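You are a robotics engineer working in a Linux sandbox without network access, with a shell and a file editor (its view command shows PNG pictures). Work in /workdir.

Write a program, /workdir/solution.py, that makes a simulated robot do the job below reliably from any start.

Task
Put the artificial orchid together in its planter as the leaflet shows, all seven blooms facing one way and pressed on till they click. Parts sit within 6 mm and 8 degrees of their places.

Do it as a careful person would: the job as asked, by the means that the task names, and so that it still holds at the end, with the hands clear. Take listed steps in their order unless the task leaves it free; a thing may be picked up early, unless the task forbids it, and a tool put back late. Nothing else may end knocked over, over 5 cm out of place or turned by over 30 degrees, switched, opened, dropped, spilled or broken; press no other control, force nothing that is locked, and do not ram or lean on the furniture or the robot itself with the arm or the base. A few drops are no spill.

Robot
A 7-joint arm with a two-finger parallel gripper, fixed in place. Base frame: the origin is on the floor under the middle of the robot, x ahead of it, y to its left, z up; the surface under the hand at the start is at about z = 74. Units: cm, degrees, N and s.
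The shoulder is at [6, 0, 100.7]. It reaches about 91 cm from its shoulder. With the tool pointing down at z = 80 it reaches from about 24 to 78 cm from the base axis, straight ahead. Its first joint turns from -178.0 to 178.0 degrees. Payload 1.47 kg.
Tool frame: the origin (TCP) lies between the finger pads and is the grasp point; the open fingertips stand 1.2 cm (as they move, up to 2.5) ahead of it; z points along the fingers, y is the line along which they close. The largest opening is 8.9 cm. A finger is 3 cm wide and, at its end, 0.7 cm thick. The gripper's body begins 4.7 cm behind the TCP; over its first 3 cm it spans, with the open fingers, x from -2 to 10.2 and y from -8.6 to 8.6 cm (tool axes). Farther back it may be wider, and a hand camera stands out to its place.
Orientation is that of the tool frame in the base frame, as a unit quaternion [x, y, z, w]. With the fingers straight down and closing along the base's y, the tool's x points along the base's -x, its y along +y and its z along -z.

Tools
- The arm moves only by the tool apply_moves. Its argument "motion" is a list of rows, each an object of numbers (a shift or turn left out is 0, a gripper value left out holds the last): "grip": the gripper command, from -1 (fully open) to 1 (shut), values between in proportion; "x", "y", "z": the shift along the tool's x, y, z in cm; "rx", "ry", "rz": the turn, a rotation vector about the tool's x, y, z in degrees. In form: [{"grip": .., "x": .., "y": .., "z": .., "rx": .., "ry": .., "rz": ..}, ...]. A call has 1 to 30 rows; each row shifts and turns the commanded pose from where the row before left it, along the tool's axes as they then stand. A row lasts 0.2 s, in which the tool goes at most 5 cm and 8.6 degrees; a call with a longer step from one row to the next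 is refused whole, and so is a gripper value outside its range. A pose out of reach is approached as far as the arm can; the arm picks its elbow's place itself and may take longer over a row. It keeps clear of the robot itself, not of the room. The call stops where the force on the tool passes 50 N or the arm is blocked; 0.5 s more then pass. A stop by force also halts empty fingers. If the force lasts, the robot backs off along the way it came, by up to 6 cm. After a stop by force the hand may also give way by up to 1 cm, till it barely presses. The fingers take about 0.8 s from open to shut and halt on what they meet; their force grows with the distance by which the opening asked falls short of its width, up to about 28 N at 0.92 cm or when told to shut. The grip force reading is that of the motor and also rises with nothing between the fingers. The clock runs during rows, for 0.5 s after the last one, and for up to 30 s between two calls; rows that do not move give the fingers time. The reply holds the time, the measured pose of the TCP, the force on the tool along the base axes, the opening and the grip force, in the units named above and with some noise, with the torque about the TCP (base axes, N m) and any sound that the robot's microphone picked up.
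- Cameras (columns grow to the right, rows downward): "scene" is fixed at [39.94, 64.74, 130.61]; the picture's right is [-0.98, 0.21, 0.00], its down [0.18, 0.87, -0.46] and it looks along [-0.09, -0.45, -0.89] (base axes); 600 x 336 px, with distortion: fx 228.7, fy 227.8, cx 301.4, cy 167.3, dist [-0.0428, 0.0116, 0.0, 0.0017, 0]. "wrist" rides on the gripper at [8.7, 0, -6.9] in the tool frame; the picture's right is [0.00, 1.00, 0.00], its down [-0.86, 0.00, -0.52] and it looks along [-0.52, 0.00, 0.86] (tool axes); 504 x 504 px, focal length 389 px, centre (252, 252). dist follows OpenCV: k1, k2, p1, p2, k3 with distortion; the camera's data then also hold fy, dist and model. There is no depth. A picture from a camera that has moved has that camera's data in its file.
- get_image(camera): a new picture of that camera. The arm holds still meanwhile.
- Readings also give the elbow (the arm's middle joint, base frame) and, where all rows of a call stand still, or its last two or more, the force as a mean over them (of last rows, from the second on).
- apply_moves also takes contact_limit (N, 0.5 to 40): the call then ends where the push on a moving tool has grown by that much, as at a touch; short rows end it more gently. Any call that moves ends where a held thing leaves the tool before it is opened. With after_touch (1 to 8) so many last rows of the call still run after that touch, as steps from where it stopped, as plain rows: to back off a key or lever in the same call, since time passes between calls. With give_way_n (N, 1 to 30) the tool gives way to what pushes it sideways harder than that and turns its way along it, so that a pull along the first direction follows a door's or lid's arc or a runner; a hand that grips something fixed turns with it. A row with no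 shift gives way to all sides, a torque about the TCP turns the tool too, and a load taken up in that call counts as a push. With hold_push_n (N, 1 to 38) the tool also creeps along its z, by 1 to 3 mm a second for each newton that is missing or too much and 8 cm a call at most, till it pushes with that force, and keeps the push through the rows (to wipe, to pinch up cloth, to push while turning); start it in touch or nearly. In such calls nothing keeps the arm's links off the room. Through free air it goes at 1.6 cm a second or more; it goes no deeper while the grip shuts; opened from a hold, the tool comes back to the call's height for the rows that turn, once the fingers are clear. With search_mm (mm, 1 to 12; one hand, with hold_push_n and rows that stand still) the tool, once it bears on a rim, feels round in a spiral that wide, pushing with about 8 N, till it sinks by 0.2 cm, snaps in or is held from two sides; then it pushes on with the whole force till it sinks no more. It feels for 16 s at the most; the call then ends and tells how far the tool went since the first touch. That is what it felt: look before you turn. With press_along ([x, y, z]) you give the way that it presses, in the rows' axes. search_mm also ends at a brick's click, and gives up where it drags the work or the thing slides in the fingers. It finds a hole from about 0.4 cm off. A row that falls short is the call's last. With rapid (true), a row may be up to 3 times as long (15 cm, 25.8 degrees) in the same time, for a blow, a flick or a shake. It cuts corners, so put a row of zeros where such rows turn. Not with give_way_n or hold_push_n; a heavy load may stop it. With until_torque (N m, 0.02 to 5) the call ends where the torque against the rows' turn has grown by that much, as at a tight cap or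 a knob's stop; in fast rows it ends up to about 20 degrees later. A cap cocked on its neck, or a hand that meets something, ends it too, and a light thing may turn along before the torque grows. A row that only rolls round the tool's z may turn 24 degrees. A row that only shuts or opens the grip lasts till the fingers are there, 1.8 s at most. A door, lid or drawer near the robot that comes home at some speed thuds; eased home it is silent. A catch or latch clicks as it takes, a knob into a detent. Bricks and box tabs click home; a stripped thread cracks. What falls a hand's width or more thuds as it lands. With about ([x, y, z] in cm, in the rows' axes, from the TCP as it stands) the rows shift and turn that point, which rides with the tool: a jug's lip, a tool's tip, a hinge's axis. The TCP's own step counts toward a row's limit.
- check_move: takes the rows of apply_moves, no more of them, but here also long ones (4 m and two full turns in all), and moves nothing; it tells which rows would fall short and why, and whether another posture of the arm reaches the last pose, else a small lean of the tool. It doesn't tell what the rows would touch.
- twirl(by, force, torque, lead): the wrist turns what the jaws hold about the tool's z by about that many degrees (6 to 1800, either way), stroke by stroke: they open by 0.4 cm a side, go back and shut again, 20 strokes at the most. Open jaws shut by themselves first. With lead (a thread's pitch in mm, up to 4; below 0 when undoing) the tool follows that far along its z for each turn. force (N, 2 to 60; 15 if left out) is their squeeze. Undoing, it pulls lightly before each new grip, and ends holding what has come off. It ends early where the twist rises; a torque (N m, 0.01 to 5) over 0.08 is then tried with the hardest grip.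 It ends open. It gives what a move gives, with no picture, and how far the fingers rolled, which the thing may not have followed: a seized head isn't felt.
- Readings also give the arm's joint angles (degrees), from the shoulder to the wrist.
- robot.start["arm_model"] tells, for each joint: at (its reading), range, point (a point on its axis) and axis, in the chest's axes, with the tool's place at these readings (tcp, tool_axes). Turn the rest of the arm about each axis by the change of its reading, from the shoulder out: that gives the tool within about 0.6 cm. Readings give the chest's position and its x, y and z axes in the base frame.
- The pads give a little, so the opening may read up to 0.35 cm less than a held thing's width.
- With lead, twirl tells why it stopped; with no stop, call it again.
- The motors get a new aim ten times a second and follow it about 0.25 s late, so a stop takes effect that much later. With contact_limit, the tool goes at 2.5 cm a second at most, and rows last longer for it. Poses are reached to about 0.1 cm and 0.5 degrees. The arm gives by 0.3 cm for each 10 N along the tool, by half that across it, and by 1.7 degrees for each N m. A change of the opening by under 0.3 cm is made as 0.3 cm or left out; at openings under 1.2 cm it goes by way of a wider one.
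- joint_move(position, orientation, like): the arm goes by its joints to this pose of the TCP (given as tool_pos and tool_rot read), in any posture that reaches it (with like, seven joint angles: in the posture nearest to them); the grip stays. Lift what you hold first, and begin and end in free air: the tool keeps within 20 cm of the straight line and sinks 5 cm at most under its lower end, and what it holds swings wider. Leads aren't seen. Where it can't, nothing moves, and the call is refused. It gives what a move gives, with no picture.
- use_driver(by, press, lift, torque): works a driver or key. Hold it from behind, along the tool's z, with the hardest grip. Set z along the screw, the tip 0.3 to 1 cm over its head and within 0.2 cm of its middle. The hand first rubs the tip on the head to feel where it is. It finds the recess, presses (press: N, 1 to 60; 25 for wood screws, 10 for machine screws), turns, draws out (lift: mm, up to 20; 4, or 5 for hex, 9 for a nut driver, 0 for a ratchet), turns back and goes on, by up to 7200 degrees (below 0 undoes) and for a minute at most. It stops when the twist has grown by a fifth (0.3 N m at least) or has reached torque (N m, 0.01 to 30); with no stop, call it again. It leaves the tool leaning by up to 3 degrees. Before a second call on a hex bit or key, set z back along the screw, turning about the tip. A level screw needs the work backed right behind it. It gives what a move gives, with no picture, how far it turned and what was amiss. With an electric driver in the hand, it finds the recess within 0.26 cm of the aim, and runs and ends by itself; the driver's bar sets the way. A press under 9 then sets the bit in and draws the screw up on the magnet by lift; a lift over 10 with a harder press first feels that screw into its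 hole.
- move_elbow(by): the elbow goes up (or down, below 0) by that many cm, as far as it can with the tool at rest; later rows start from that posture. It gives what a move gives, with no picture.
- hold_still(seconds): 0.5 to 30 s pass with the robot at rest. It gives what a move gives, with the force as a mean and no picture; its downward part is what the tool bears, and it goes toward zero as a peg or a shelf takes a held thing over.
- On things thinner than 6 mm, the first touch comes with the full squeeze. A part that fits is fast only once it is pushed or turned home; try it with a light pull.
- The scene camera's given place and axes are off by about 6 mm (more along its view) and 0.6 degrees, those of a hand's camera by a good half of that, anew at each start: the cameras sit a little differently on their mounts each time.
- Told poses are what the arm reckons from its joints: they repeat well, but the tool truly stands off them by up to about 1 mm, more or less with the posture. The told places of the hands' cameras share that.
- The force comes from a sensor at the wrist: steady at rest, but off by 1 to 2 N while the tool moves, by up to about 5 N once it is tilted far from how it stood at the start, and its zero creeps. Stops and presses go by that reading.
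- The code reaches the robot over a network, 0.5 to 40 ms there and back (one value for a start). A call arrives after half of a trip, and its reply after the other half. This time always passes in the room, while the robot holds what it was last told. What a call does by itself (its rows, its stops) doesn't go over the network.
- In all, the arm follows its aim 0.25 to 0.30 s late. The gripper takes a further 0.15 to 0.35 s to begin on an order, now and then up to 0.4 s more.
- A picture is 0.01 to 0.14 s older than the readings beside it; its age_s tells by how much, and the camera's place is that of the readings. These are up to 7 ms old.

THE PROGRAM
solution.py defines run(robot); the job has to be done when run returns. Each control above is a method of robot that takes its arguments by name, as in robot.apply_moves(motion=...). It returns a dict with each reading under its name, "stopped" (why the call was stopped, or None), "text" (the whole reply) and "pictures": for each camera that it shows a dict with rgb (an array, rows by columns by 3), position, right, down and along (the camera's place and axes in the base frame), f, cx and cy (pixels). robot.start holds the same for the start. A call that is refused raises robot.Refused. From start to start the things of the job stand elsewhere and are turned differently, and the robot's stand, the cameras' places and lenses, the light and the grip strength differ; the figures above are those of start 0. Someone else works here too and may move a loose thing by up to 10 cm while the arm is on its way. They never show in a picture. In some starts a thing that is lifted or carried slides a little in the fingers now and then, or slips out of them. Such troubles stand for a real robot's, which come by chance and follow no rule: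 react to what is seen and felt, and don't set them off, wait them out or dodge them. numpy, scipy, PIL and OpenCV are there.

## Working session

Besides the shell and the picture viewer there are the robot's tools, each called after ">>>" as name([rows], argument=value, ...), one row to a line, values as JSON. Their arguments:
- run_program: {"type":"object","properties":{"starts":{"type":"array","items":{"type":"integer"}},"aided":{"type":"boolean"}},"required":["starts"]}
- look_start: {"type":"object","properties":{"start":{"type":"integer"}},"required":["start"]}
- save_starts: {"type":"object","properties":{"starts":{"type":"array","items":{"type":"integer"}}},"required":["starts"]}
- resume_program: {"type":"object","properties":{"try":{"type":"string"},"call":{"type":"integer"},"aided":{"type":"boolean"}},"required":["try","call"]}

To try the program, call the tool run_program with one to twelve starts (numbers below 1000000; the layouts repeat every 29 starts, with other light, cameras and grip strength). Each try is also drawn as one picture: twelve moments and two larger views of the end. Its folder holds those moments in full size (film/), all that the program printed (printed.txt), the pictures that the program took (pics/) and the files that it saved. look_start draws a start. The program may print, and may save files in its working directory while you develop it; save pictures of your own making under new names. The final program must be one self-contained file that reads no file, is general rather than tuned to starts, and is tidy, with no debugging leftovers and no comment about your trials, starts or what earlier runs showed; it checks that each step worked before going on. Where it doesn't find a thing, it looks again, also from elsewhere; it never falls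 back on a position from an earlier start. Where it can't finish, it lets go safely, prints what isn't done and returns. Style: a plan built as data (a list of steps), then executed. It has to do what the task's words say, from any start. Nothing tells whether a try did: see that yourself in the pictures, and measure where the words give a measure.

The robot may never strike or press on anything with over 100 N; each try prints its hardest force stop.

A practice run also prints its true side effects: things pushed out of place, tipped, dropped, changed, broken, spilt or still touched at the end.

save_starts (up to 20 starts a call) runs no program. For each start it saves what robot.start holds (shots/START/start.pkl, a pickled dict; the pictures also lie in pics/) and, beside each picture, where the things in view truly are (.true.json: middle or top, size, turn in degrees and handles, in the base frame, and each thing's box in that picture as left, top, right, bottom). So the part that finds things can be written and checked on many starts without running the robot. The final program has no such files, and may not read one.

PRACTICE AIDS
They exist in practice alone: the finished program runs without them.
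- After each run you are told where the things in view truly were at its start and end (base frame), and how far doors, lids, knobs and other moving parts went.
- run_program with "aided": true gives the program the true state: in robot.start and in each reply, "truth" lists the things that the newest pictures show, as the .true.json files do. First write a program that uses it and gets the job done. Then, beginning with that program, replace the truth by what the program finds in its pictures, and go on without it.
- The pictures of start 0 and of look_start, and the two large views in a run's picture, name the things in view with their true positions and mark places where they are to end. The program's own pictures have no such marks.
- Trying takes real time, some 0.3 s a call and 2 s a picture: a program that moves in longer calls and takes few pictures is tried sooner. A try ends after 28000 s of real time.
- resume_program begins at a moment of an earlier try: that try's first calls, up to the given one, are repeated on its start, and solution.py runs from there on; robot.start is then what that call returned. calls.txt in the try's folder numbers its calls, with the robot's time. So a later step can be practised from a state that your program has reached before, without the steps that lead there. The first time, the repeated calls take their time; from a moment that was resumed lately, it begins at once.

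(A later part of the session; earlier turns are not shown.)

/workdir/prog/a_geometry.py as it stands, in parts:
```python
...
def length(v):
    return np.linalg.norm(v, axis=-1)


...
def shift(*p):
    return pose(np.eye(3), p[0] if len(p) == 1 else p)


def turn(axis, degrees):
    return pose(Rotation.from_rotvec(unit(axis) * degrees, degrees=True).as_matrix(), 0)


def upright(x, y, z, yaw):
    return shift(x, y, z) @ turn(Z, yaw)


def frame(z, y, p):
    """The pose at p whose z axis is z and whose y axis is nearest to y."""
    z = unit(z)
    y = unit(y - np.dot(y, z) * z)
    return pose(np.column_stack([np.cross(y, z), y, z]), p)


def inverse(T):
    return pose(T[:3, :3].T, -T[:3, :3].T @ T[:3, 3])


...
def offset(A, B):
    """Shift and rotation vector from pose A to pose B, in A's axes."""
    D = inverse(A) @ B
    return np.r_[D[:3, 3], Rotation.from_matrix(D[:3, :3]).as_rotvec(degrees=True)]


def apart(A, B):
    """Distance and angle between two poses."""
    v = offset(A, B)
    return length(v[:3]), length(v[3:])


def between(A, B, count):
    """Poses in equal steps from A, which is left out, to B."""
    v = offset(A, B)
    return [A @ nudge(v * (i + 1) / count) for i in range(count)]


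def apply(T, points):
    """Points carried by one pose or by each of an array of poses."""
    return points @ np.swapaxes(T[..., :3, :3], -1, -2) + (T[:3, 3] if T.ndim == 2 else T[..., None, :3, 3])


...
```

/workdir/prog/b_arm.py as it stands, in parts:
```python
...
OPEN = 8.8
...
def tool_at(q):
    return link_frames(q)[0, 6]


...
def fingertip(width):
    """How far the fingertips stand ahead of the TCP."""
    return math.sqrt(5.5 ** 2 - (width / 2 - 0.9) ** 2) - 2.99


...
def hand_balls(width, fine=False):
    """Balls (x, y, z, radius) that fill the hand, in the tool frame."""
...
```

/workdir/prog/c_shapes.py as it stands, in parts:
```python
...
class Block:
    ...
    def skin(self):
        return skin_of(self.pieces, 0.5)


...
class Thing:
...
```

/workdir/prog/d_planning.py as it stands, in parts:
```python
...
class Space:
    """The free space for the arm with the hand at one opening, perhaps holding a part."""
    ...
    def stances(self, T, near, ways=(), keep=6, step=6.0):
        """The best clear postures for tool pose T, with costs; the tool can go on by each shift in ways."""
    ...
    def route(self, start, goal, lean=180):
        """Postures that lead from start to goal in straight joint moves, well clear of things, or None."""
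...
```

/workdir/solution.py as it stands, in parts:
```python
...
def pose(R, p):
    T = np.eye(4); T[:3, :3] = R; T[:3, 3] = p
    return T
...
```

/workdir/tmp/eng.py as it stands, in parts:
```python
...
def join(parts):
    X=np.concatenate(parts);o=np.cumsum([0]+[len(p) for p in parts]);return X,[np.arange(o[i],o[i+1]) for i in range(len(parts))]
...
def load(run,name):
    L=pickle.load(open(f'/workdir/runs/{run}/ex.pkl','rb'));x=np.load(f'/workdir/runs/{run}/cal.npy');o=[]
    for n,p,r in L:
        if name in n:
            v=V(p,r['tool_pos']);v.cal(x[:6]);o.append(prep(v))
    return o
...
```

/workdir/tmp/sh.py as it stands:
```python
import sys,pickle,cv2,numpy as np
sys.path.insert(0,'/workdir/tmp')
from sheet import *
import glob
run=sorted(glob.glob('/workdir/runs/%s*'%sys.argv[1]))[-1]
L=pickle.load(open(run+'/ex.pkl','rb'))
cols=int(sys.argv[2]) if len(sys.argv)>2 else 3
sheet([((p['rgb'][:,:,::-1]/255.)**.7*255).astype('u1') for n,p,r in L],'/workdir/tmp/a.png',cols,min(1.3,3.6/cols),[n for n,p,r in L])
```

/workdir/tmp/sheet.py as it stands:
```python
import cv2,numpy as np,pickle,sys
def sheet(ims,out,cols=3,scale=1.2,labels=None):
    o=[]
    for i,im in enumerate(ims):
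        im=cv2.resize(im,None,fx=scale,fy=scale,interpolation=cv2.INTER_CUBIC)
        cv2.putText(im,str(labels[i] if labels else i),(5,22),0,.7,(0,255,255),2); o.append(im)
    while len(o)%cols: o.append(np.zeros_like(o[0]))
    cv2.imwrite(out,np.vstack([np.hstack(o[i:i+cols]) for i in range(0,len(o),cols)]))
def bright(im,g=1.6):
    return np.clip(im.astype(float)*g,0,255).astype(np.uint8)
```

View /workdir/start0/pics/000_scene.png

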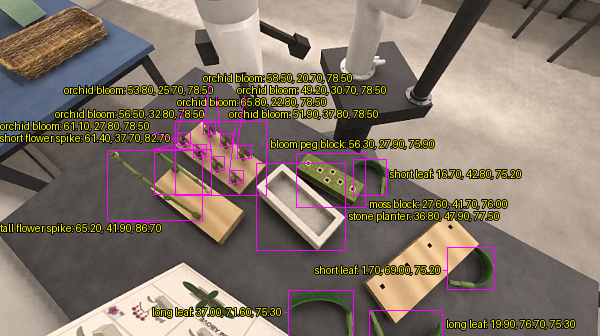

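```bash
cd /workdir; python - <<'E'
import json
d=json.load(open('shots/6/pics/000_scene.true.json'))
print(d.keys())
for t in d['things']: print(t)
E
cat runs/010_start6/printed.txt | head -60; cat src/p1.py
```

```text
dict_keys(['time_s', 'things'])
{'name': 'stone planter', 'centre': [47.6, 7.5, 77.5], 'size': [20.0, 8.8, 7.0], 'yaw': 62.0, 'tilt': 0, 'foot_top_z': [74.0, 81.0], 'box': [371, 210, 429, 253]}
{'name': 'moss block', 'centre': [32.8, 9.2, 76.0], 'size': [17.0, 5.6, 4.0], 'yaw': -97.0, 'tilt': 0, 'foot_top_z': [74.0, 78.0], 'box': [383, 256, 440, 280]}
{'name': 'long leaf', 'centre': [67.8, 32.7, 75.3], 'size': [13.3, 5.0, 8.7], 'yaw': -12.0, 'tilt': 75, 'foot_top_z': [71.6, 79.0], 'box': [322, 190, 341, 212]}
{'name': 'long leaf', 'centre': [47.7, 34.2, 78.7], 'size': [13.3, 5.0, 8.7], 'yaw': 81.0, 'tilt': 2, 'foot_top_z': [74.1, 83.3], 'box': [320, 221, 353, 238]}
{'name': 'short leaf', 'centre': [28.3, 43.3, 75.2], 'size': [9.3, 4.2, 8.6], 'yaw': 104.0, 'tilt': 78, 'foot_top_z': [72.1, 78.3], 'box': [305, 274, 335, 299]}
{'name': 'short leaf', 'centre': [31.3, 19.9, 75.2], 'size': [9.3, 4.2, 8.6], 'yaw': -152.0, 'tilt': 78, 'foot_top_z': [72.3, 78.2], 'box': [370, 260, 390, 291]}
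{'name': 'short flower spike', 'centre': [50.1, -19.2, 82.7], 'size': [17.1, 1.4, 16.8], 'yaw': -101.0, 'tilt': 2, 'foot_top_z': [74.0, 91.4], 'box': [443, 201, 487, 226]}
{'name': 'tall flower spike', 'centre': [55.7, -19.9, 86.7], 'size': [19.2, 1.4, 24.6], 'yaw': -101.0, 'tilt': 2, 'foot_top_z': [74.1, 99.4], 'box': [434, 176, 492, 213]}
{'name': 'orchid bloom', 'centre': [38.8, -11.5, 78.5], 'size': [4.8, 1.8, 4.4], 'yaw': -90.0, 'tilt': 4, 'foot_top_z': [76.2, 80.7], 'box': [451, 243, 463, 250]}
{'name': 'orchid bloom', 'centre': [38.8, -18.3, 78.5], 'size': [4.8, 1.8, 4.4], 'yaw': -90.0, 'tilt': 4, 'foot_top_z': [76.2, 80.7], 'box': [467, 242, 480, 249]}
{'name': 'orchid bloom', 'centre': [38.9, -25.1, 78.5], 'size': [4.8, 1.8, 4.4], 'yaw': -90.0, 'tilt': 4, 'foot_top_z': [76.2, 80.7], 'box': [483, 241, 497, 248]}
{'name': 'orchid bloom', 'centre': [38.9, -31.9, 78.5], 'size': [4.8, 1.8, 4.4], 'yaw': -90.0, 'tilt': 4, 'foot_top_z': [76.2, 80.7], 'box': [499, 240, 513, 247]}
{'name': 'orchid bloom', 'centre': [32.0, -14.9, 78.5], 'size': [4.8, 1.8, 4.4], 'yaw': -90.0, 'tilt': 4, 'foot_top_z': [76.2, 80.7], 'box': [471, 260, 486, 268]}
{'name': 'orchid bloom', 'centre': [32.1, -21.7, 78.5], 'size': [4.8, 1.8, 4.4], 'yaw': -90.0, 'tilt': 4, 'foot_top_z': [76.2, 80.7], 'box': [489, 259, 504, 267]}
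{'name': 'orchid bloom', 'centre': [32.1, -28.5, 78.5], 'size': [4.8, 1.8, 4.4], 'yaw': -90.0, 'tilt': 4, 'foot_top_z': [76.2, 80.7], 'box': [506, 257, 521, 265]}
{'name': 'bloom peg block', 'centre': [35.3, -21.7, 75.9], 'size': [26.0, 10.8, 3.9], 'yaw': -90.0, 'tilt': 0, 'foot_top_z': [74.0, 77.9], 'box': [441, 242, 527, 275]}
above: t=5.9 p=[32.71, 9.18, 84.95] F=[-0.1, 0.0, 0.2] M=[0.02, -0.01, 0.01] w=7.48 gf=0.0 stop=None
    ['mean force: [0.03, 0.03, 0.09]', "joints allow a turn about the tool's z of: [80.0, -340.0]"]
at: t=8.3 p=[32.83, 9.17, 79.0] F=[-0.2, -0.1, 0.2] M=[0.02, -0.02, 0.0] w=7.48 gf=0.1 stop=None
    ['mean force: [-0.12, -0.08, 0.03]']
shut: t=11.0 p=[32.82, 9.17, 79.0] F=[0.1, -0.1, 0.3] M=[-0.15, 0.0, -0.06] w=5.6 gf=27.8 stop=None
    ['mean force: [-0.19, -0.07, 0.15]', "joints allow a turn about the tool's z of: [90.0, -340.0]"]
shut: t=12.0 p=[32.82, 9.17, 79.0] F=[-0.3, 0.1, -0.2] M=[0.22, 0.03, 0.08] w=5.6 gf=28.2 stop=None
    ['mean force: [-0.37, -0.08, 0.21]']
lifted: t=15.3 p=[32.71, 9.11, 88.96] F=[-0.1, 0.0, -5.2] M=[0.01, -0.02, 0.0] w=5.6 gf=27.9 stop=None
    ['mean force: [-0.12, -0.06, -5.2]']
over: t=18.7 p=[47.55, 7.58, 87.98] F=[-0.2, 0.1, -5.2] M=[-0.01, -0.02, 0.01] w=5.6 gf=27.7 stop=None
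    ['mean force: [-0.17, 0.02, -5.19]']
near: t=20.9 p=[47.62, 7.6, 86.57] F=[-0.1, 0.0, -5.1] M=[0.0, -0.01, 0.0] w=5.6 gf=27.9 stop=None
    ['mean force: [-0.08, 0.05, -5.07]']
[47.58  7.58 81.97]
down: t=25.0 p=[47.62, 7.58, 83.4] F=[0.0, -0.1, -5.2] M=[0.04, 0.0, 0.01] w=5.6 gf=27.8 stop=stopped in row 12: the force on the tool changed by as much as was asked; the commanded pose now lies on the row's line, as far along as the tool got
    ["joints allow a turn about the tool's z of: [40.0, -300.0]", "stopped in row 12: the force on the tool changed by as much as was asked; the commanded pose now lies on the row's line, as far along as the tool got"]
down: t=26.0 p=[47.65, 7.59, 83.43] F=[0.0, -0.1, -5.2] M=[0.03, 0.0, 0.0] w=5.6 gf=28.0 stop=None
    ['mean force: [-0.08, -0.12, -5.11]']
press: t=29.2 p=[47.6, 7.6, 83.39] F=[1.4, 0.1, 2.7] M=[-0.21, 0.01, -0.07] w=5.6 gf=27.8 stop=None
    ['mean force: [1.19, -0.09, 2.06]']
open: t=32.5 p=[47.52, 7.55, 83.39] F=[-0.3, 0.1, 0.0] M=[0.0, -0.05, 0.0] w=7.48 gf=0.1 stop=None
    ['mean force: [-0.2, 0.0, -0.08]']
def run(robot):
    a=Dev(robot)
    M=pose(rot([0,0,1],-96.56),[32.76,9.17,78]);P=pose(rot([0,0,1],62.41-180),[47.575,7.577,81])
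    G=frame([0,0,-1],[0,-1,0],[0,0,-1.2+tip(5.6)])
    a.jm(up(M@G,6),hi=108);a.hand(7.4);a.say('above')
    a.go(M@G,cm=1.5);a.still();a.say('at');a.shot('moss open')
    a.hand(0);a.say('shut');a.still();a.say('shut')
    a.go(up(M@G,10),cm=2);a.still(1);a.say('lifted');a.shot('moss held')
    a.jm(up(P@G,6));a.still();a.say('over')
    a.go(up(P@G,4.6),cm=.7);a.still();a.say('near');a.shot('moss near')
    print(np.round((P@G)[:3,3],2))
    a.shift([0,0,-3.6],12,contact_limit=6);a.say('down');a.still();a.say('down');a.shot('moss in')
    a.shift([0,0,-.3],3);a.still();a.say('press')
    a.hand(7.4);a.still();a.say('open')
    a.shift([0,0,8],4)
    for az in (150,60,-120): a.look([47.6,7.5,82],22,az,25,'planted')
```

```bash
cd /workdir; cat > tmp/g1.py <<'E'
import glob,time
for f in sorted(glob.glob('/workdir/prog/[a-d]_*.py')): exec(open(f).read())
def grasps(shape,r,lo,hi,azs,tilts):
    out=[]
    w=round(2*r,2);tip=fingertip(w)
    zs=np.linspace(lo,hi,21)
    for az in azs:
      for tilt in tilts:
        z=np.array([sin(tilt)*cos(az),sin(tilt)*sin(az),-cos(tilt)]);y=np.array([-sin(az),cos(az),0])
        R=frame(z,y,[0,0,(lo+hi)/2])
        best=None
        C=[R@shift(-a,0,d-tip) for a in np.arange(-1.75,1.8,.25) for d in np.arange(0,2.6,.25)]
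        C=np.array(C)
        P=np.array([apply(inverse(G),np.outer(zs,Z)) for G in C])
        inside=(np.abs(P[...,0])<1.4)&(P[...,2]<tip-.1)&(P[...,2]>tip-3.5)
        ln=inside.mean(1)*(hi-lo)
        balls=hand_balls(w,True)
        W=apply(C,balls[:,:3])
        low=(W[...,2]-balls[:,3]).min(1)
        sk=shape.skin[(shape.skin[:,2]>2.3)&((length(shape.skin[:,:2])>r+.03)|(shape.skin[:,2]>2.8))]
        tr=cKDTree(sk)
        room=(tr.query(W.reshape(-1,3))[0].reshape(W.shape[:2])-balls[:,3]).min(1)
        ok=(low>.1)&(room>-.05)
        out.append((az,tilt,(ln*ok).max()))
    return out
for k in ('long leaf','short leaf'):
    azs=range(-180,180,15);tilts=range(0,91,15)
    o=grasps(SHAPES[k],COLLAR,0,2.02,azs,tilts)
    print(k,list(tilts))
    for i,az in enumerate(azs): print(az,np.round([x[2] for x in o[i*7:i*7+7]],1))
E
time python tmp/g1.py
```

```text
long leaf [0, 15, 30, 45, 60, 75, 90]
-180 [0. 0. 0. 0. 0. 0. 0.]
-165 [0. 0. 0. 0. 0. 0. 0.]
-150 [0. 0. 0. 0. 0. 0. 0.]
-135 [0. 0. 0. 0. 0. 0. 0.]
-120 [0. 0. 0. 0. 0. 0. 0.]
-105 [0. 0. 0. 0. 0. 0. 0.]
-90 [0. 0. 0. 0. 0. 0. 0.]
-75 [0. 0. 0. 0. 0. 0. 0.]
-60 [0. 0. 0. 0. 0. 0. 0.]
-45 [0. 0. 0. 0. 0. 0. 0.]
-30 [0.  0.4 0.  0.  0.  0.  0. ]
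-15 [0.  1.2 0.  0.  0.  0.  0. ]
0 [0.  1.2 0.  0.  0.  0.  0. ]
15 [0.  0.4 0.  0.  0.  0.  0. ]
30 [0.  0.4 0.  0.  0.  0.  0. ]
45 [0. 0. 0. 0. 0. 0. 0.]
60 [0. 0. 0. 0. 0. 0. 0.]
75 [0. 0. 0. 0. 0. 0. 0.]
90 [0. 0. 0. 0. 0. 0. 0.]
105 [0. 0. 0. 0. 0. 0. 0.]
120 [0. 0. 0. 0. 0. 0. 0.]
135 [0. 0. 0. 0. 0. 0. 0.]
150 [0. 0. 0. 0. 0. 0. 0.]
165 [0. 0. 0. 0. 0. 0. 0.]
short leaf [0, 15, 30, 45, 60, 75, 90]
-180 [0. 0. 0. 0. 0. 0. 0.]
-165 [0. 0. 0. 0. 0. 0. 0.]
-150 [0. 0. 0. 0. 0. 0. 0.]
-135 [0. 0. 0. 0. 0. 0. 0.]
-120 [0. 0. 0. 0. 0. 0. 0.]
-105 [0. 0. 0. 0. 0. 0. 0.]
-90 [0. 0. 0. 0. 0. 0. 0.]
-75 [0. 0. 0. 0. 0. 0. 0.]
-60 [0. 0. 0. 0. 0. 0. 0.]
-45 [0. 0. 0. 0. 0. 0. 0.]
-30 [0.  0.4 0.  0.  0.  0.  0. ]
-15 [0.  0.9 0.  0.  0.  0.  0. ]
0 [0.  1.2 0.  0.  0.  0.  0. ]
15 [0.  0.4 0.  0.  0.  0.  0. ]
30 [0.  0.4 0.  0.  0.  0.  0. ]
45 [0. 0. 0. 0. 0. 0. 0.]
60 [0. 0. 0. 0. 0. 0. 0.]
75 [0. 0. 0. 0. 0. 0. 0.]
90 [0. 0. 0. 0. 0. 0. 0.]
105 [0. 0. 0. 0. 0. 0. 0.]
120 [0. 0. 0. 0. 0. 0. 0.]
135 [0. 0. 0. 0. 0. 0. 0.]
150 [0. 0. 0. 0. 0. 0. 0.]
165 [0. 0. 0. 0. 0. 0. 0.]
real	0m27.193s
user	0m26.876s
sys	0m0.168s
```

```bash
cd /workdir; cat > prog/f_control.py <<'E'
# ---------------------------------------------------------------- moving the robot
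class Arm:
    """Moves the robot and keeps its last reading."""

    def __init__(self, robot):
        self.robot, self.reading, self.grip = robot, robot.start, -1.0

    @property
    def tool(self):
        return pose(Rotation.from_quat(self.reading['tool_rot']).as_matrix(), self.reading['tool_pos'])

    @property
    def joints(self):
        return np.array(self.reading['joint angles'], float)

    @property
    def width(self):
        return self.reading['gripper_width']

    @property
    def force(self):
        return np.array(self.reading['force'], float)

    def call(self, control, **arguments):
        """Runs one control and tells why it stopped early, if it did."""
        self.reading = getattr(self.robot, control)(**arguments)
        return self.reading['stopped']

    def move(self, *goals, step=4.0, rest=1, **options):
        """Takes the tool through the poses in straight lines."""
        rows, here = [], self.tool
        for goal in goals:
            distance, twist = apart(here, goal)
            for T in between(here, goal, max(1, math.ceil(distance / step), math.ceil(twist / min(8, 8 * step)))):
                rows.append(dict(zip(('x', 'y', 'z', 'rx', 'ry', 'rz'), offset(here, T).tolist()), grip=self.grip))
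                here = T
        rows += [{'grip': self.grip}] * rest
        for first in range(0, len(rows), 30):
            if self.call('apply_moves', motion=rows[first:first + 30], **options):
                break
        return self.reading['stopped']

    def set_hand(self, width):
        self.grip = float(np.clip(1 - 2 * width / OPEN, -1, 1))
        self.call('apply_moves', motion=[{'grip': self.grip}])

    def swing(self, goal):
        """Goes to a posture by the joints, in short stages. Tells whether the arm kept to them."""
        start = self.joints
        stages = math.ceil(np.abs(goal - start).max() / 45)
        for q in start + np.outer(np.arange(1, stages + 1) / stages, goal - start):
            T = tool_at(q)
            try:
                stopped = self.call('joint_move', position=T[:3, 3].tolist(), like=q.tolist(),
                                    orientation=Rotation.from_matrix(T[:3, :3]).as_quat().tolist())
            except self.robot.Refused:
                return False
            if stopped or np.abs(self.joints - q).max() > 15:
                return False
        return True
E
cat > src/dev2.py <<'E'
import pickle, time
LOG = []
def ortho(R):
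    u,_,vt=np.linalg.svd(R);return u@vt
def lifted(T,h): return shift(0,0,h)@T
class Dev(Arm):
    things=[];load=None
    def say(s,tag):
        r=s.reading;print(f"{tag}: t={r['time_s']} p={r['tool_pos']} F={r['force']} M={r['wrist_torque']} w={r['gripper_width']} gf={r['grasp_force']}")
        ex=[l for l in r['text'].split('\n') if not l.startswith(('time_s','tool_','force','wrist_t','gripper_w','grasp_f','joint ang','elbow','chest','joints allow'))]
        if ex: print('   ',ex)
    def go(s,T,ways=(),things=None):
        sp=Space(s.things if things is None else things,s.width,s.load)
        for k in range(3):
            q,c=sp.stances(T,s.joints,ways)
            if not len(q): print('no stance');raise Trouble
            path=None
            for qq in q[:3]:
                path=sp.route(s.joints,qq)
                if path: break
            if not path: print('no route',sp.room(q),sp.room(s.joints));raise Trouble
            if all(s.swing(p) for p in path): return
            print('swing failed',s.joints,path,s.reading['stopped'])
        raise Trouble
    def shot(s,name):
        s.call('hold_still',seconds=.5);p=s.robot.get_image(camera='wrist')
        LOG.append((name,p['pictures']['wrist'],{k:v for k,v in s.reading.items() if k not in ('pictures','truth')}))
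        pickle.dump(LOG,open('ex.pkl','wb'))
    def look(s,tgt,dist,az,tilt,name):
        d=np.array([sin(tilt)*cos(az),sin(tilt)*sin(az),cos(tilt)]);C=frame(-d,-np.array([cos(az),sin(az),0])*-1,np.array(tgt)+dist*d)
        s.go(C@inverse(CAM0));s.shot(name)
CAM0=pose(ortho(np.array([[0, 1, 0], [-0.856, 0, -0.517], [-0.517, 0, 0.856]]).T), [8.68, 0, -6.93])
MOSS=upright(47.507,7.55,82.43,62.42)
LEAF=pose(ortho(np.array([[0.158,-0.987,0.009],[0.987,0.158,0.036],[-0.037,0.003,0.999]])),[46.79,28.26,77.04])
SSP=upright(48.654,-27.136,77,79.4)@turn(Y,2.1);TSP=upright(56.714,-14.479,77,-100.6)@turn(Y,2.1)
WORLD={'room':Thing('room',np.eye(4)),'planter':Thing('planter',upright(47.575,7.577,81,62.41)),'moss':Thing('moss',MOSS),
 'lr':Thing('leaf rack',upright(43.5,31.1,77,-98)),'sr':Thing('spike rack',upright(53.2,-17.9,77,-101)),'br':Thing('bloom rack',upright(35.3,-21.7,75.2,-90)),
 'leaflet':Thing('leaflet',upright(62.9,2.4,74,-3)),'ssp':Thing('short spike',SSP),'tsp':Thing('tall spike',TSP),'leaf':Thing('long leaf',LEAF)}
def tipgrasp(z,y,p,w): return frame(z,y,p)@shift(0,0,-fingertip(w))
E
cat > src/q1.py <<'E'
def run(robot):
    a=Dev(robot);a.grip=1-2*7.4/OPEN;a.things=list(WORLD.values())
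    G=tipgrasp(-Z,Y,[5.7,0,5.3],4.8)
    print(G)
    a.go(lifted(LEAF@G,6),[-6*Z]);a.shot('above');a.move(LEAF@G,step=1.5);a.say('at');a.move(LEAF@G);a.say('at')
    a.set_hand(0);a.say('shut');a.shot('shut')
    a.move(lifted(a.tool,5),step=.7);a.say('lifted');a.shot('lifted')
    a.things.remove(WORLD['leaf']);a.load=apply(inverse(G),SHAPES['long leaf'].skin)
    S=MOSS@shift(6.6,0,0)
    a.go(lifted(S@G,5),[-5*Z]);a.shot('over')
    a.move(lifted(S@G,3.4),step=.5);a.say('near');print((S@G)[:3,3]);a.move(lifted(S@G,2.8),step=.3);a.say('near');a.shot('near')
    for i in range(8):
        st=a.move(lifted(a.tool,-.4),step=.1,contact_limit=2,rest=0);a.say('down')
        if st: break
    a.shot('down')
E
cat prog/[a-d]_*.py prog/f_*.py src/dev2.py src/q1.py > solution.py; python -c "exec(open('solution.py').read())"
```

```text
(no output)
```

>>> resume_program(try="010_start6", call=37, aided=true)

```text
start 6: the program ran to its end; ended at 74 s after 23 calls; force stops 0; side effects: orchid leaf2 is still touched; picture: runs/016_start6/film.png
truly, at the start (base frame, cm): stone planter middle [47.6, 7.5, 77.5], turned 62.0 degrees; moss block middle [32.8, 9.2, 76.0], turned -97.0 degrees; long leaf middle [67.8, 32.7, 75.3], turned -12.0 degrees; long leaf middle [47.7, 34.2, 78.7], turned 81.0 degrees; short leaf middle [28.3, 43.3, 75.2], turned 104.0 degrees; short leaf middle [31.3, 19.9, 75.2], turned -152.0 degrees; short flower spike middle [50.1, -19.2, 82.7], turned -101.0 degrees; tall flower spike middle [55.7, -19.9, 86.7], turned -101.0 degrees; orchid bloom middle [38.8, -11.5, 78.5], turned -90.0 degrees; orchid bloom middle [38.8, -18.3, 78.5], turned -90.0 degrees; orchid bloom middle [38.9, -25.1, 78.5], turned -90.0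 degrees; orchid bloom middle [38.9, -31.9, 78.5], turned -90.0 degrees; orchid bloom middle [32.0, -14.9, 78.5], turned -90.0 degrees; orchid bloom middle [32.1, -21.7, 78.5], turned -90.0 degrees; orchid bloom middle [32.1, -28.5, 78.5], turned -90.0 degrees; bloom peg block middle [35.3, -21.7, 75.9], turned -90.0 degrees
truly, at the end (base frame, cm): stone planter middle [47.6, 7.5, 77.5], turned 62.0 degrees; moss block middle [47.5, 7.5, 80.4], turned -118.0 degrees; long leaf middle [67.8, 32.7, 75.3], turned -12.0 degrees; long leaf middle [53.3, 18.6, 86.6], turned 63.0 degrees; short leaf middle [28.3, 43.3, 75.2], turned 104.0 degrees; short leaf middle [31.3, 19.9, 75.2], turned -152.0 degrees; short flower spike middle [50.1, -19.2, 82.7], turned -101.0 degrees; tall flower spike middle [55.7, -19.9, 86.7], turned -101.0 degrees; orchid bloom middle [38.8, -11.5, 78.5], turned -90.0 degrees; orchid bloom middle [38.8, -18.3, 78.5], turned -90.0 degrees; orchid bloom middle [38.9, -25.1, 78.5], turned -90.0 degrees; orchid bloom middle [38.9, -31.9, 78.5], turned -90.0 degrees; orchid bloom middle [32.0, -14.9, 78.5], turned -90.0 degrees; orchid bloom middle [32.1, -21.7, 78.5], turned -90.0 degrees; orchid bloom middle [32.1, -28.5, 78.5], turned -90.0 degrees; leaf block middle [43.4, 30.7, 75.5], turned -99.0 degrees
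[[-1.          0.          0.          5.7       ]
 [ 0.          1.          0.          0.        ]
 [ 0.          0.         -1.          7.60150262]
 [ 0.          0.          0.          1.        ]]
at: t=54.1 p=[47.76, 34.16, 84.45] F=[-0.1, 0.4, 0.0] M=[-0.05, -0.01, 0.01] w=7.48 gf=0.1
at: t=55.1 p=[47.76, 34.16, 84.47] F=[-0.1, 0.2, -0.1] M=[-0.03, -0.01, 0.01] w=7.48 gf=0.1
shut: t=57.0 p=[47.72, 34.18, 84.45] F=[-0.1, 0.0, -0.1] M=[0.0, 0.01, 0.0] w=4.96 gf=27.6
    ['mean force: [-0.12, 0.14, -0.04]']
lifted: t=60.4 p=[47.72, 34.19, 89.36] F=[-0.1, 0.2, -0.5] M=[-0.02, 0.0, 0.0] w=4.96 gf=27.7
near: t=67.8 p=[53.29, 18.29, 93.44] F=[0.0, 0.2, -0.2] M=[-0.02, 0.0, 0.0] w=4.96 gf=27.0
[53.20173596 18.45229253 90.03150262]
near: t=69.1 p=[53.19, 18.48, 92.86] F=[-0.1, -0.2, 0.0] M=[0.04, 0.0, 0.0] w=4.96 gf=27.7
down: t=71.7 p=[53.16, 18.44, 92.41] F=[0.0, 0.0, -0.3] M=[0.0, 0.01, 0.0] w=4.96 gf=27.0
down: t=73.3 p=[53.14, 18.5, 92.23] F=[-0.3, 0.8, -0.5] M=[0.1, 0.0, -0.03] w=4.96 gf=27.0
    ["stopped in row 5: the force on the tool changed by as much as was asked; the commanded pose now lies on the row's line, as far along as the tool got"]
```

```bash
cd /workdir; python tmp/sh.py 016
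```

```text
(no output)
```

View /workdir/tmp/a.png

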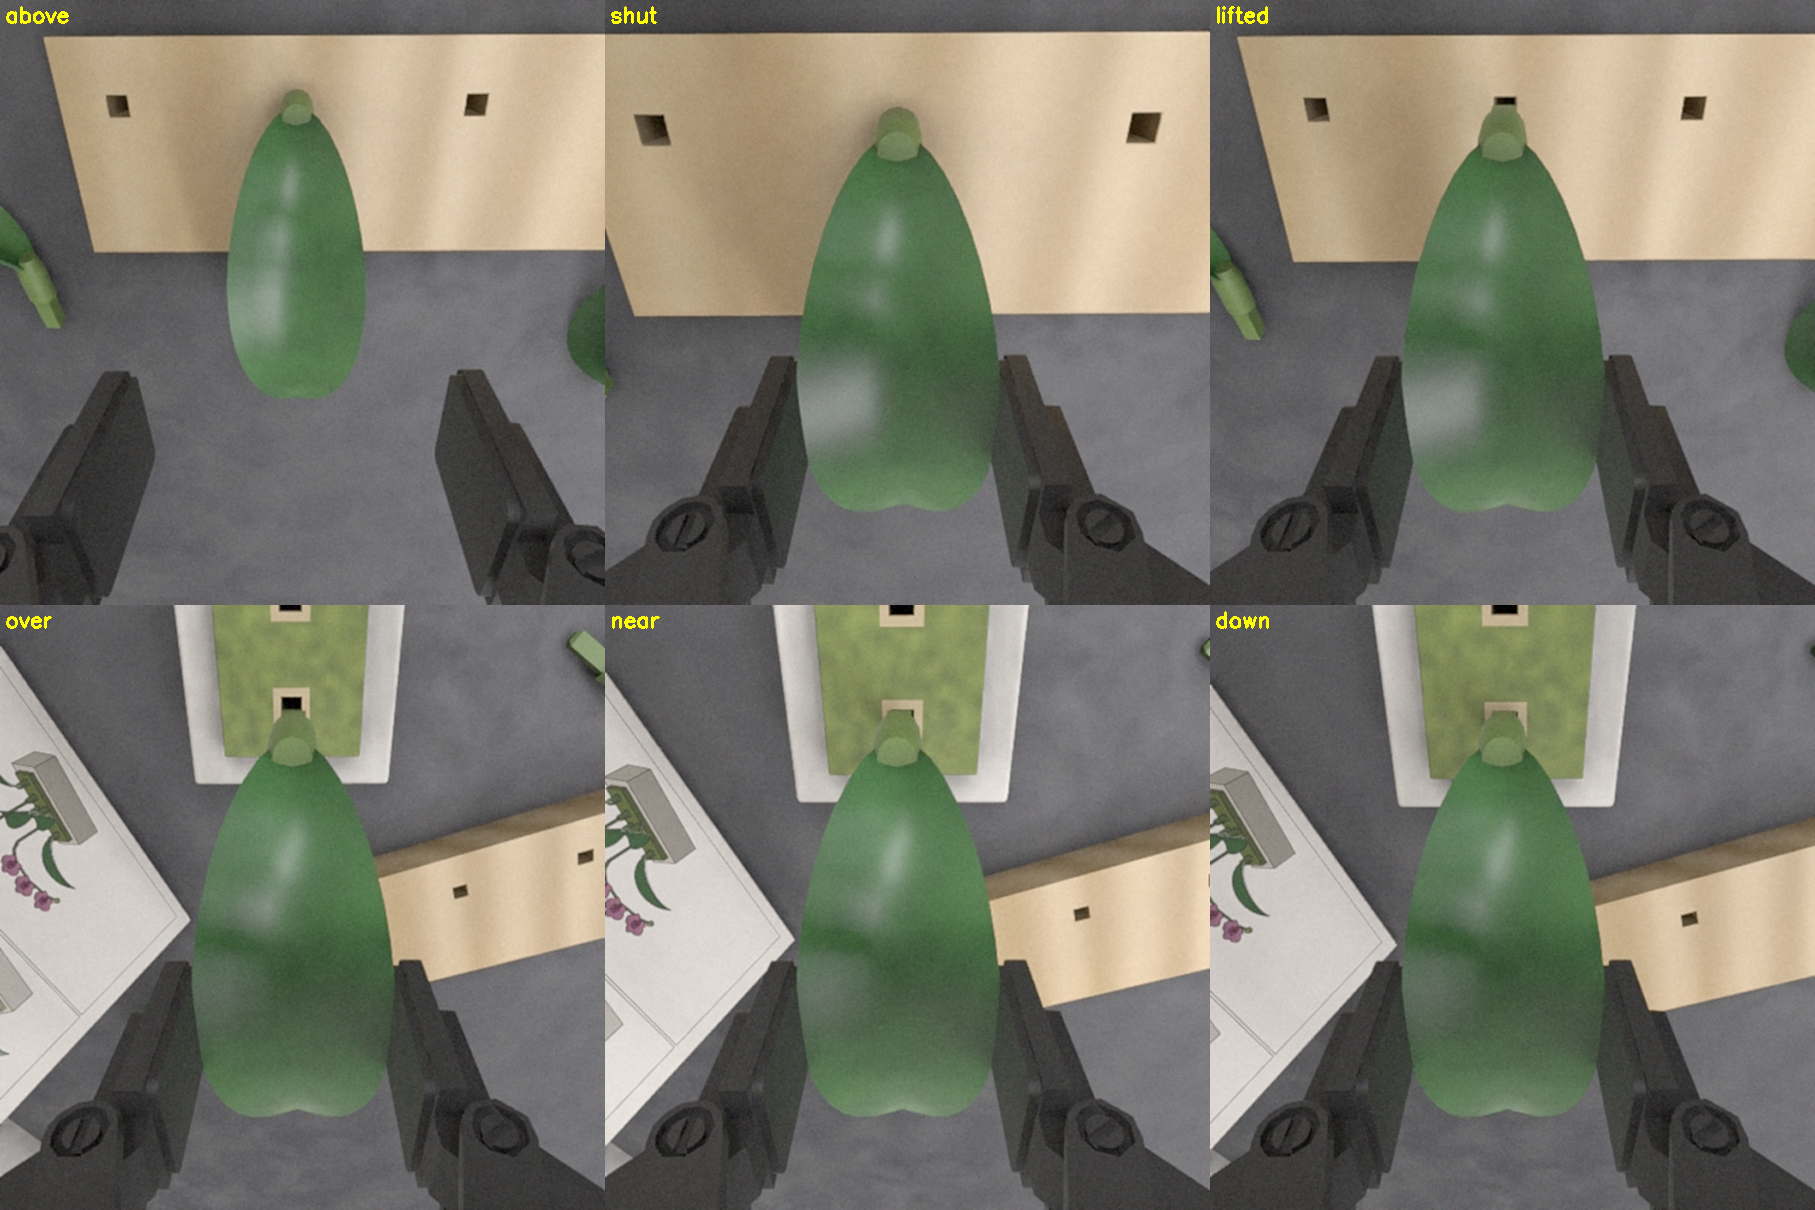

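```bash
cd /workdir; cat > src/q2.py <<'E'
def run(robot):
    a=Dev(robot);a.grip=1.
    S=MOSS@shift(6.6,0,0)
    for i in range(4):
        a.move(lifted(a.tool,-.1),rest=2);a.say('down')
    a.shot('pushed')
    a.call('apply_moves',motion=[{'grip':1.}]*3,hold_push_n=4,search_mm=2);a.say('search');a.shot('searched')
    a.call('hold_still',seconds=.5);a.say('still')
    a.set_hand(7);a.say('open');a.shot('open')
    a.move(lifted(a.tool,6));a.shot('up')
E
cat prog/[a-d]_*.py prog/f_*.py src/dev2.py src/q2.py > solution.py; tail -3 runs/016_start6/calls.txt
```

```text
58 73.3 s apply_moves
59 74.3 s hold_still
60 74.3 s get_image
```

>>> resume_program(try="016_start6", call=59, aided=true)

```text
start 6: the program ran to its end; ended at 103 s after 16 calls; force stops 0; side effects: none; picture: runs/017_start6/film.png
truly, at the start (base frame, cm): stone planter middle [47.6, 7.5, 77.5], turned 62.0 degrees; moss block middle [32.8, 9.2, 76.0], turned -97.0 degrees; long leaf middle [67.8, 32.7, 75.3], turned -12.0 degrees; long leaf middle [47.7, 34.2, 78.7], turned 81.0 degrees; short leaf middle [28.3, 43.3, 75.2], turned 104.0 degrees; short leaf middle [31.3, 19.9, 75.2], turned -152.0 degrees; short flower spike middle [50.1, -19.2, 82.7], turned -101.0 degrees; tall flower spike middle [55.7, -19.9, 86.7], turned -101.0 degrees; orchid bloom middle [38.8, -11.5, 78.5], turned -90.0 degrees; orchid bloom middle [38.8, -18.3, 78.5], turned -90.0 degrees; orchid bloom middle [38.9, -25.1, 78.5], turned -90.0 degrees; orchid bloom middle [38.9, -31.9, 78.5], turned -90.0 degrees; orchid bloom middle [32.0, -14.9, 78.5], turned -90.0 degrees; orchid bloom middle [32.1, -21.7, 78.5], turned -90.0 degrees; orchid bloom middle [32.1, -28.5, 78.5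], turned -90.0 degrees; bloom peg block middle [35.3, -21.7, 75.9], turned -90.0 degrees
truly, at the end (base frame, cm): stone planter middle [47.6, 7.5, 77.5], turned 62.0 degrees; moss block middle [47.5, 7.5, 80.4], turned -118.0 degrees; long leaf middle [67.8, 32.7, 75.3], turned -12.0 degrees; long leaf middle [62.0, 22.3, 75.3], turned 8.0 degrees; short leaf middle [28.3, 43.3, 75.2], turned 104.0 degrees; short leaf middle [31.3, 19.9, 75.2], turned -152.0 degrees; short flower spike middle [50.1, -19.2, 82.7], turned -101.0 degrees; tall flower spike middle [55.7, -19.9, 86.7], turned -101.0 degrees; orchid bloom middle [38.8, -11.5, 78.5], turned -90.0 degrees; orchid bloom middle [38.8, -18.3, 78.5], turned -90.0 degrees; orchid bloom middle [38.9, -25.1, 78.5], turned -90.0 degrees; orchid bloom middle [38.9, -31.9, 78.5], turned -90.0 degrees; orchid bloom middle [32.0, -14.9, 78.5], turned -90.0 degrees; orchid bloom middle [32.1, -21.7, 78.5], turned -90.0 degrees; orchid bloom middle [32.1, -28.5, 78.5], turned -90.0 degrees; leaf block middle [43.4, 30.7, 75.5], turned -99.0 degrees
down: t=75.0 p=[53.21, 18.4, 92.9] F=[0.2, 1.9, 2.5] M=[0.16, -0.01, -0.02] w=5.0 gf=28.3
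    ['mean force: [0.03, 1.57, 2.03]']
down: t=76.2 p=[53.23, 18.43, 92.88] F=[0.0, 1.2, 3.8] M=[0.09, 0.1, -0.02] w=5.0 gf=28.0
    ['mean force: [-0.24, 1.34, 3.66]']
down: t=77.3 p=[53.23, 18.43, 92.88] F=[-0.1, 1.7, 5.3] M=[0.07, 0.13, -0.03] w=5.0 gf=28.0
    ['mean force: [0.07, 1.3, 5.06]']
down: t=78.5 p=[53.23, 18.48, 92.86] F=[0.1, 1.6, 6.1] M=[0.0, 0.04, -0.02] w=5.0 gf=27.5
    ['mean force: [0.21, 1.61, 6.11]']
search: t=96.4 p=[53.15, 18.54, 92.83] F=[0.1, -0.3, 3.0] M=[-0.11, -0.07, 0.03] w=5.0 gf=28.0
    ['mean force: [0.55, 1.22, 3.68]', 'the tool went since the first touch: [-0.09, 0.08, -0.02]']
still: t=98.5 p=[53.14, 18.57, 92.82] F=[0.3, -0.2, 2.5] M=[-0.09, -0.08, 0.02] w=5.0 gf=27.8
    ['mean force: [0.4, -0.22, 2.62]']
open: t=99.7 p=[53.13, 18.58, 92.7] F=[-0.2, 0.0, -0.1] M=[0.02, -0.02, 0.0] w=7.08 gf=0.1
    ['mean force: [-0.11, 0.14, 0.65]', 'heard: thud']
```

```bash
cd /workdir; python tmp/sh.py 017 4; tail -45 runs/017_start6/calls.txt; ls runs/017_start6 runs/017_start6/*/
```

```text
31 40.8 s hold_still
32 40.9 s get_image
33 43.4 s joint_move
34 44.4 s hold_still
35 44.4 s get_image
36 48.8 s joint_move
37 49.8 s hold_still
38 51.3 s joint_move
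39 52.3 s hold_still
40 52.3 s get_image
41 54.1 s apply_moves
42 55.1 s apply_moves
43 57.0 s apply_moves
44 58.0 s hold_still
45 58.0 s get_image
46 60.4 s apply_moves
47 61.4 s hold_still
48 61.4 s get_image
49 62.6 s joint_move
50 64.3 s joint_move
51 65.4 s hold_still
52 65.4 s get_image
53 67.8 s apply_moves
54 69.1 s apply_moves
55 70.1 s hold_still
56 70.2 s get_image
57 71.6 s apply_moves
58 72.8 s apply_moves
59 73.9 s hold_still
60 75.0 s apply_moves
61 76.2 s apply_moves
62 77.3 s apply_moves
63 78.5 s apply_moves
64 79.5 s hold_still
65 79.5 s get_image
66 96.4 s apply_moves
67 97.5 s hold_still
68 97.5 s get_image
69 98.5 s hold_still
70 99.7 s apply_moves
71 100.7 s hold_still
72 100.7 s get_image
73 101.9 s apply_moves
74 102.9 s hold_still
75 103.0 s get_image
runs/017_start6:
calls.txt
ex.pkl
film
film.png
pics
printed.txt
solution.py

runs/017_start6/film/:
00_49s.png
01_54s.png
02_54s.png
03_60s.png
04_65s.png
05_72s.png
06_72s.png
07_77s.png
08_96s.png
09_102s.png
10_102s.png
11_103s.png

runs/017_start6/pics/:
081_wrist.json
081_wrist.png
085_wrist.json
085_wrist.png
089_wrist.json
089_wrist.png
093_wrist.json
093_wrist.png
```

View /workdir/tmp/a.png

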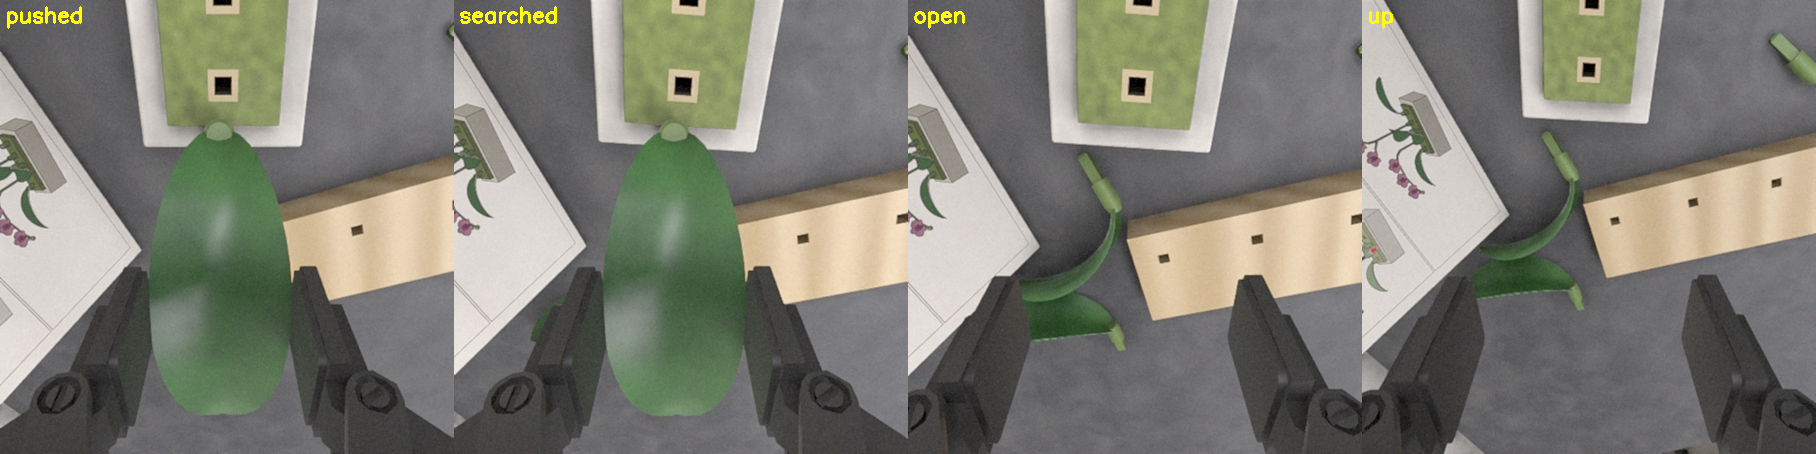

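View /workdir/runs/017_start6/film.png

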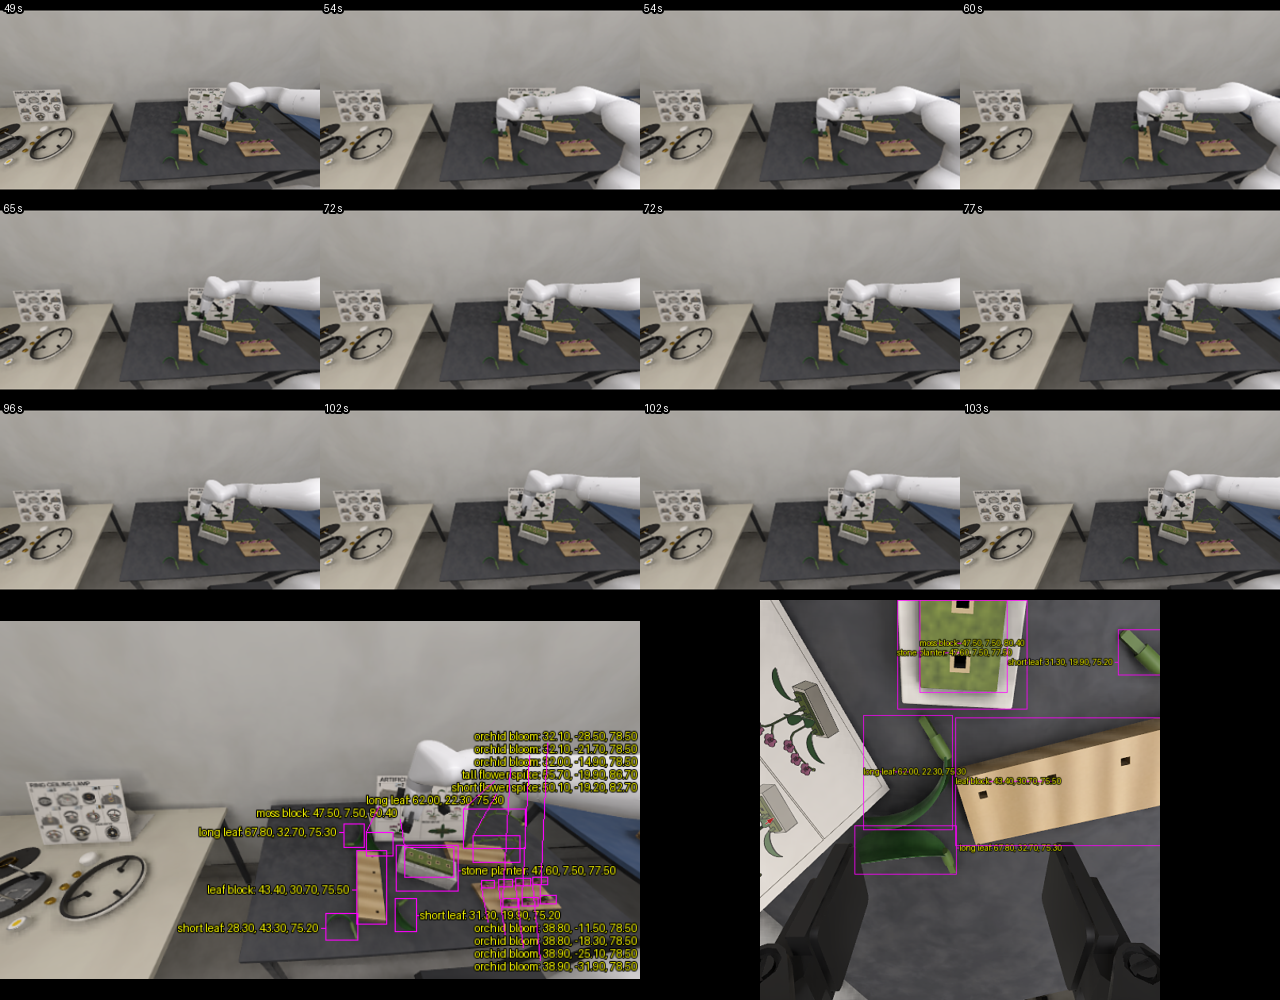

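```bash
cd /workdir; cat > tmp/t.py <<'E'
import glob,json,pickle
for f in sorted(glob.glob('/workdir/prog/[a-d]_*.py')): exec(open(f).read())
M=[]
for s in range(31):
    st=pickle.load(open(f'shots/{s}/start.pkl','rb'));p=st['pictures']['wrist']
    T=pose(Rotation.from_quat(st['tool_rot']).as_matrix(),st['tool_pos']);C=pose(np.array([p['right'],p['down'],p['along']]).T,p['position'])
    D=inverse(T)@C;M.append(np.r_[D[:3,3],D[:3,2],D[:3,0],p['f'],p['cx'],p['cy']])
    T={}
    for c in ('scene','wrist'):
        for t in json.load(open(f'shots/{s}/pics/000_{c}.true.json'))['things']: T[(t['name'],tuple(t['centre']))]=t
    T=list(T.values());g=lambda n:[t for t in T if t['name']==n]
    o=''
    for rack,parts in (('spike block',['short flower spike','tall flower spike']),('bloom peg block',['orchid bloom'])):
        if not g(rack): continue
        r=g(rack)[0];F=inverse(upright(*r['centre'],r['yaw']))
        for n in parts:
            o+=' '.join(f"({apply(F,np.array(t['centre']))[0]:.1f},{apply(F,np.array(t['centre']))[1]:.1f},{(t['yaw']-r['yaw']+90)%180-90:.0f})" for t in g(n))+' | '
    print(s,st['tool_pos'],o)
M=np.array(M);print(M.mean(0).round(4),M.std(0).round(4));print(p.keys(),p['along'])
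P=np.array([t['centre'] for s in range(31) for c in ('scene','wrist') for t in json.load(open(f'shots/{s}/pics/000_{c}.true.json'))['things']])
im=np.full((900,700,3),255,'u1')
for p in P: cv2.circle(im,(int(p[0]*5+150),int(500-p[1]*5)),2,(0,0,0),-1)
for r in (30,60,90): cv2.circle(im,(150,500),r*5,(0,0,255))
cv2.imwrite('tmp/a.png',im)
E
python tmp/t.py
```

```text
0 [42.73, 32.0, 100.06] (-10.2,3.5,0) (-3.4,3.5,0) (3.3,3.4,0) (10.2,3.5,0) (-6.9,-3.3,0) (-0.1,-3.3,0) (6.8,-3.3,0) | 
1 [39.02, 3.64, 110.52] (-10.3,3.5,0) (-3.4,3.5,0) (3.3,3.5,0) (10.2,3.5,0) (-6.9,-3.3,0) (-0.0,-3.3,0) (6.8,-3.3,0) | 
2 [40.92, 10.38, 110.16] (-10.2,3.4,0) (-3.4,3.4,0) (3.4,3.5,0) (10.2,3.6,0) (-6.8,-3.3,0) (0.0,-3.3,0) (6.8,-3.3,0) | 
3 [21.72, 32.05, 105.67] 
4 [41.11, 23.98, 110.79] (-10.2,3.5,0) (-3.4,3.5,0) (3.4,3.5,0) (10.2,3.6,0) (-6.8,-3.3,0) (-0.1,-3.3,0) (6.8,-3.2,0) | 
5 [41.92, 17.47, 110.22] 
6 [36.75, -36.21, 102.33] (-10.2,3.5,0) (-3.4,3.5,0) (3.4,3.6,0) (10.2,3.6,0) (-6.8,-3.3,0) (-0.0,-3.2,0) (6.8,-3.2,0) | 
7 [40.87, 34.33, 105.56] 
8 [18.39, 33.47, 109.9] 
9 [45.47, 8.49, 100.61] (-10.3,3.4,0) (-3.4,3.5,0) (3.4,3.5,0) (10.2,3.5,0) (-6.8,-3.4,0) (-0.0,-3.3,0) (6.8,-3.2,0) | 
10 [33.6, 33.63, 106.08] (-10.3,3.5,0) (-3.4,3.5,0) (3.4,3.5,0) (10.2,3.5,0) (-6.9,-3.3,0) (-0.0,-3.3,0) (6.8,-3.3,0) | 
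11 [45.82, 8.74, 108.57] (-10.1,3.5,0) (-3.3,3.5,0) (3.5,3.5,0) (10.3,3.4,0) (-6.8,-3.3,0) (-0.0,-3.3,0) (6.8,-3.3,0) | 
12 [44.93, -11.09, 109.71] 
13 [43.32, -0.61, 111.0] 
14 [21.21, 45.0, 104.99] 
15 [43.33, -16.24, 100.28] (2.0,-2.8,0) | (1.6,2.8,0) | 
16 [23.62, -38.16, 102.77] (-10.1,3.5,0) (-3.3,3.5,0) (3.5,3.5,0) (10.3,3.5,0) (-6.8,-3.3,0) (0.0,-3.3,0) (6.8,-3.2,0) | 
17 [46.0, 4.82, 100.1] 
18 [20.62, 37.61, 107.83] 
19 [41.25, 20.96, 104.81] (-10.2,3.4,0) (-3.4,3.5,0) (3.4,3.5,0) (10.2,3.5,0) (-6.8,-3.4,0) (0.0,-3.4,0) (6.8,-3.3,0) | 
20 [20.12, 30.82, 104.0] 
21 [46.12, 3.87, 104.0] (-10.3,3.6,0) (-3.4,3.5,0) (3.4,3.4,0) (10.2,3.4,0) (-6.9,-3.2,0) (-0.1,-3.4,0) (6.8,-3.4,0) | 
22 [26.18, 30.16, 100.2] 
23 [39.43, 36.0, 105.76] (-10.2,3.5,0) (-3.4,3.6,0) (3.4,3.5,0) (10.2,3.5,0) (-6.8,-3.4,0) (0.1,-3.3,0) (6.9,-3.3,0) | 
24 [39.14, -2.09, 107.75] (-10.2,3.6,0) (-3.4,3.5,0) (3.4,3.5,0) (10.1,3.5,0) (-6.8,-3.3,0) (-0.0,-3.3,0) (6.8,-3.2,0) | 
25 [35.86, -36.61, 106.94] (-10.3,3.5,0) (-3.4,3.5,0) (3.3,3.5,0) (10.1,3.5,0) (-6.8,-3.4,0) (-0.1,-3.3,0) (6.8,-3.3,0) | 
26 [34.78, 10.09, 109.9] 
27 [44.49, 12.8, 103.41] (-10.2,3.5,0) (-3.5,3.5,0) (3.3,3.5,0) (10.2,3.5,0) (-6.8,-3.3,0) (-0.0,-3.3,0) (6.8,-3.3,0) | 
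28 [4.11, 46.99, 105.45] 
29 [42.65, 17.86, 106.25] (-10.2,3.6,0) (-3.4,3.6,0) (3.4,3.5,0) (10.3,3.5,0) (-6.8,-3.2,0) (-0.0,-3.3,0) (6.8,-3.3,0) | 
30 [31.27, 30.21, 100.31] (-10.3,3.5,0) (-3.4,3.5,0) (3.3,3.5,0) (10.2,3.5,0) (-6.9,-3.3,0) (-0.0,-3.3,0) (6.8,-3.3,0) | 
[ 8.6696e+00  2.7300e-02 -6.9394e+00 -5.1700e-01  1.0000e-04  8.5600e-01
  4.0000e-04  1.0000e+00  1.0000e-04  3.8940e+02  2.5200e+02  2.5200e+02] [0.0666 0.0613 0.0303 0.0008 0.0008 0.0005 0.0008 0.     0.0009 0.
 0.     0.    ]
dict_keys(['position', 'right', 'down', 'along', 'f', 'cx', 'cy', 'age_s', 'rgb']) [ 5.178e-01 -2.000e-04 -8.555e-01]
```

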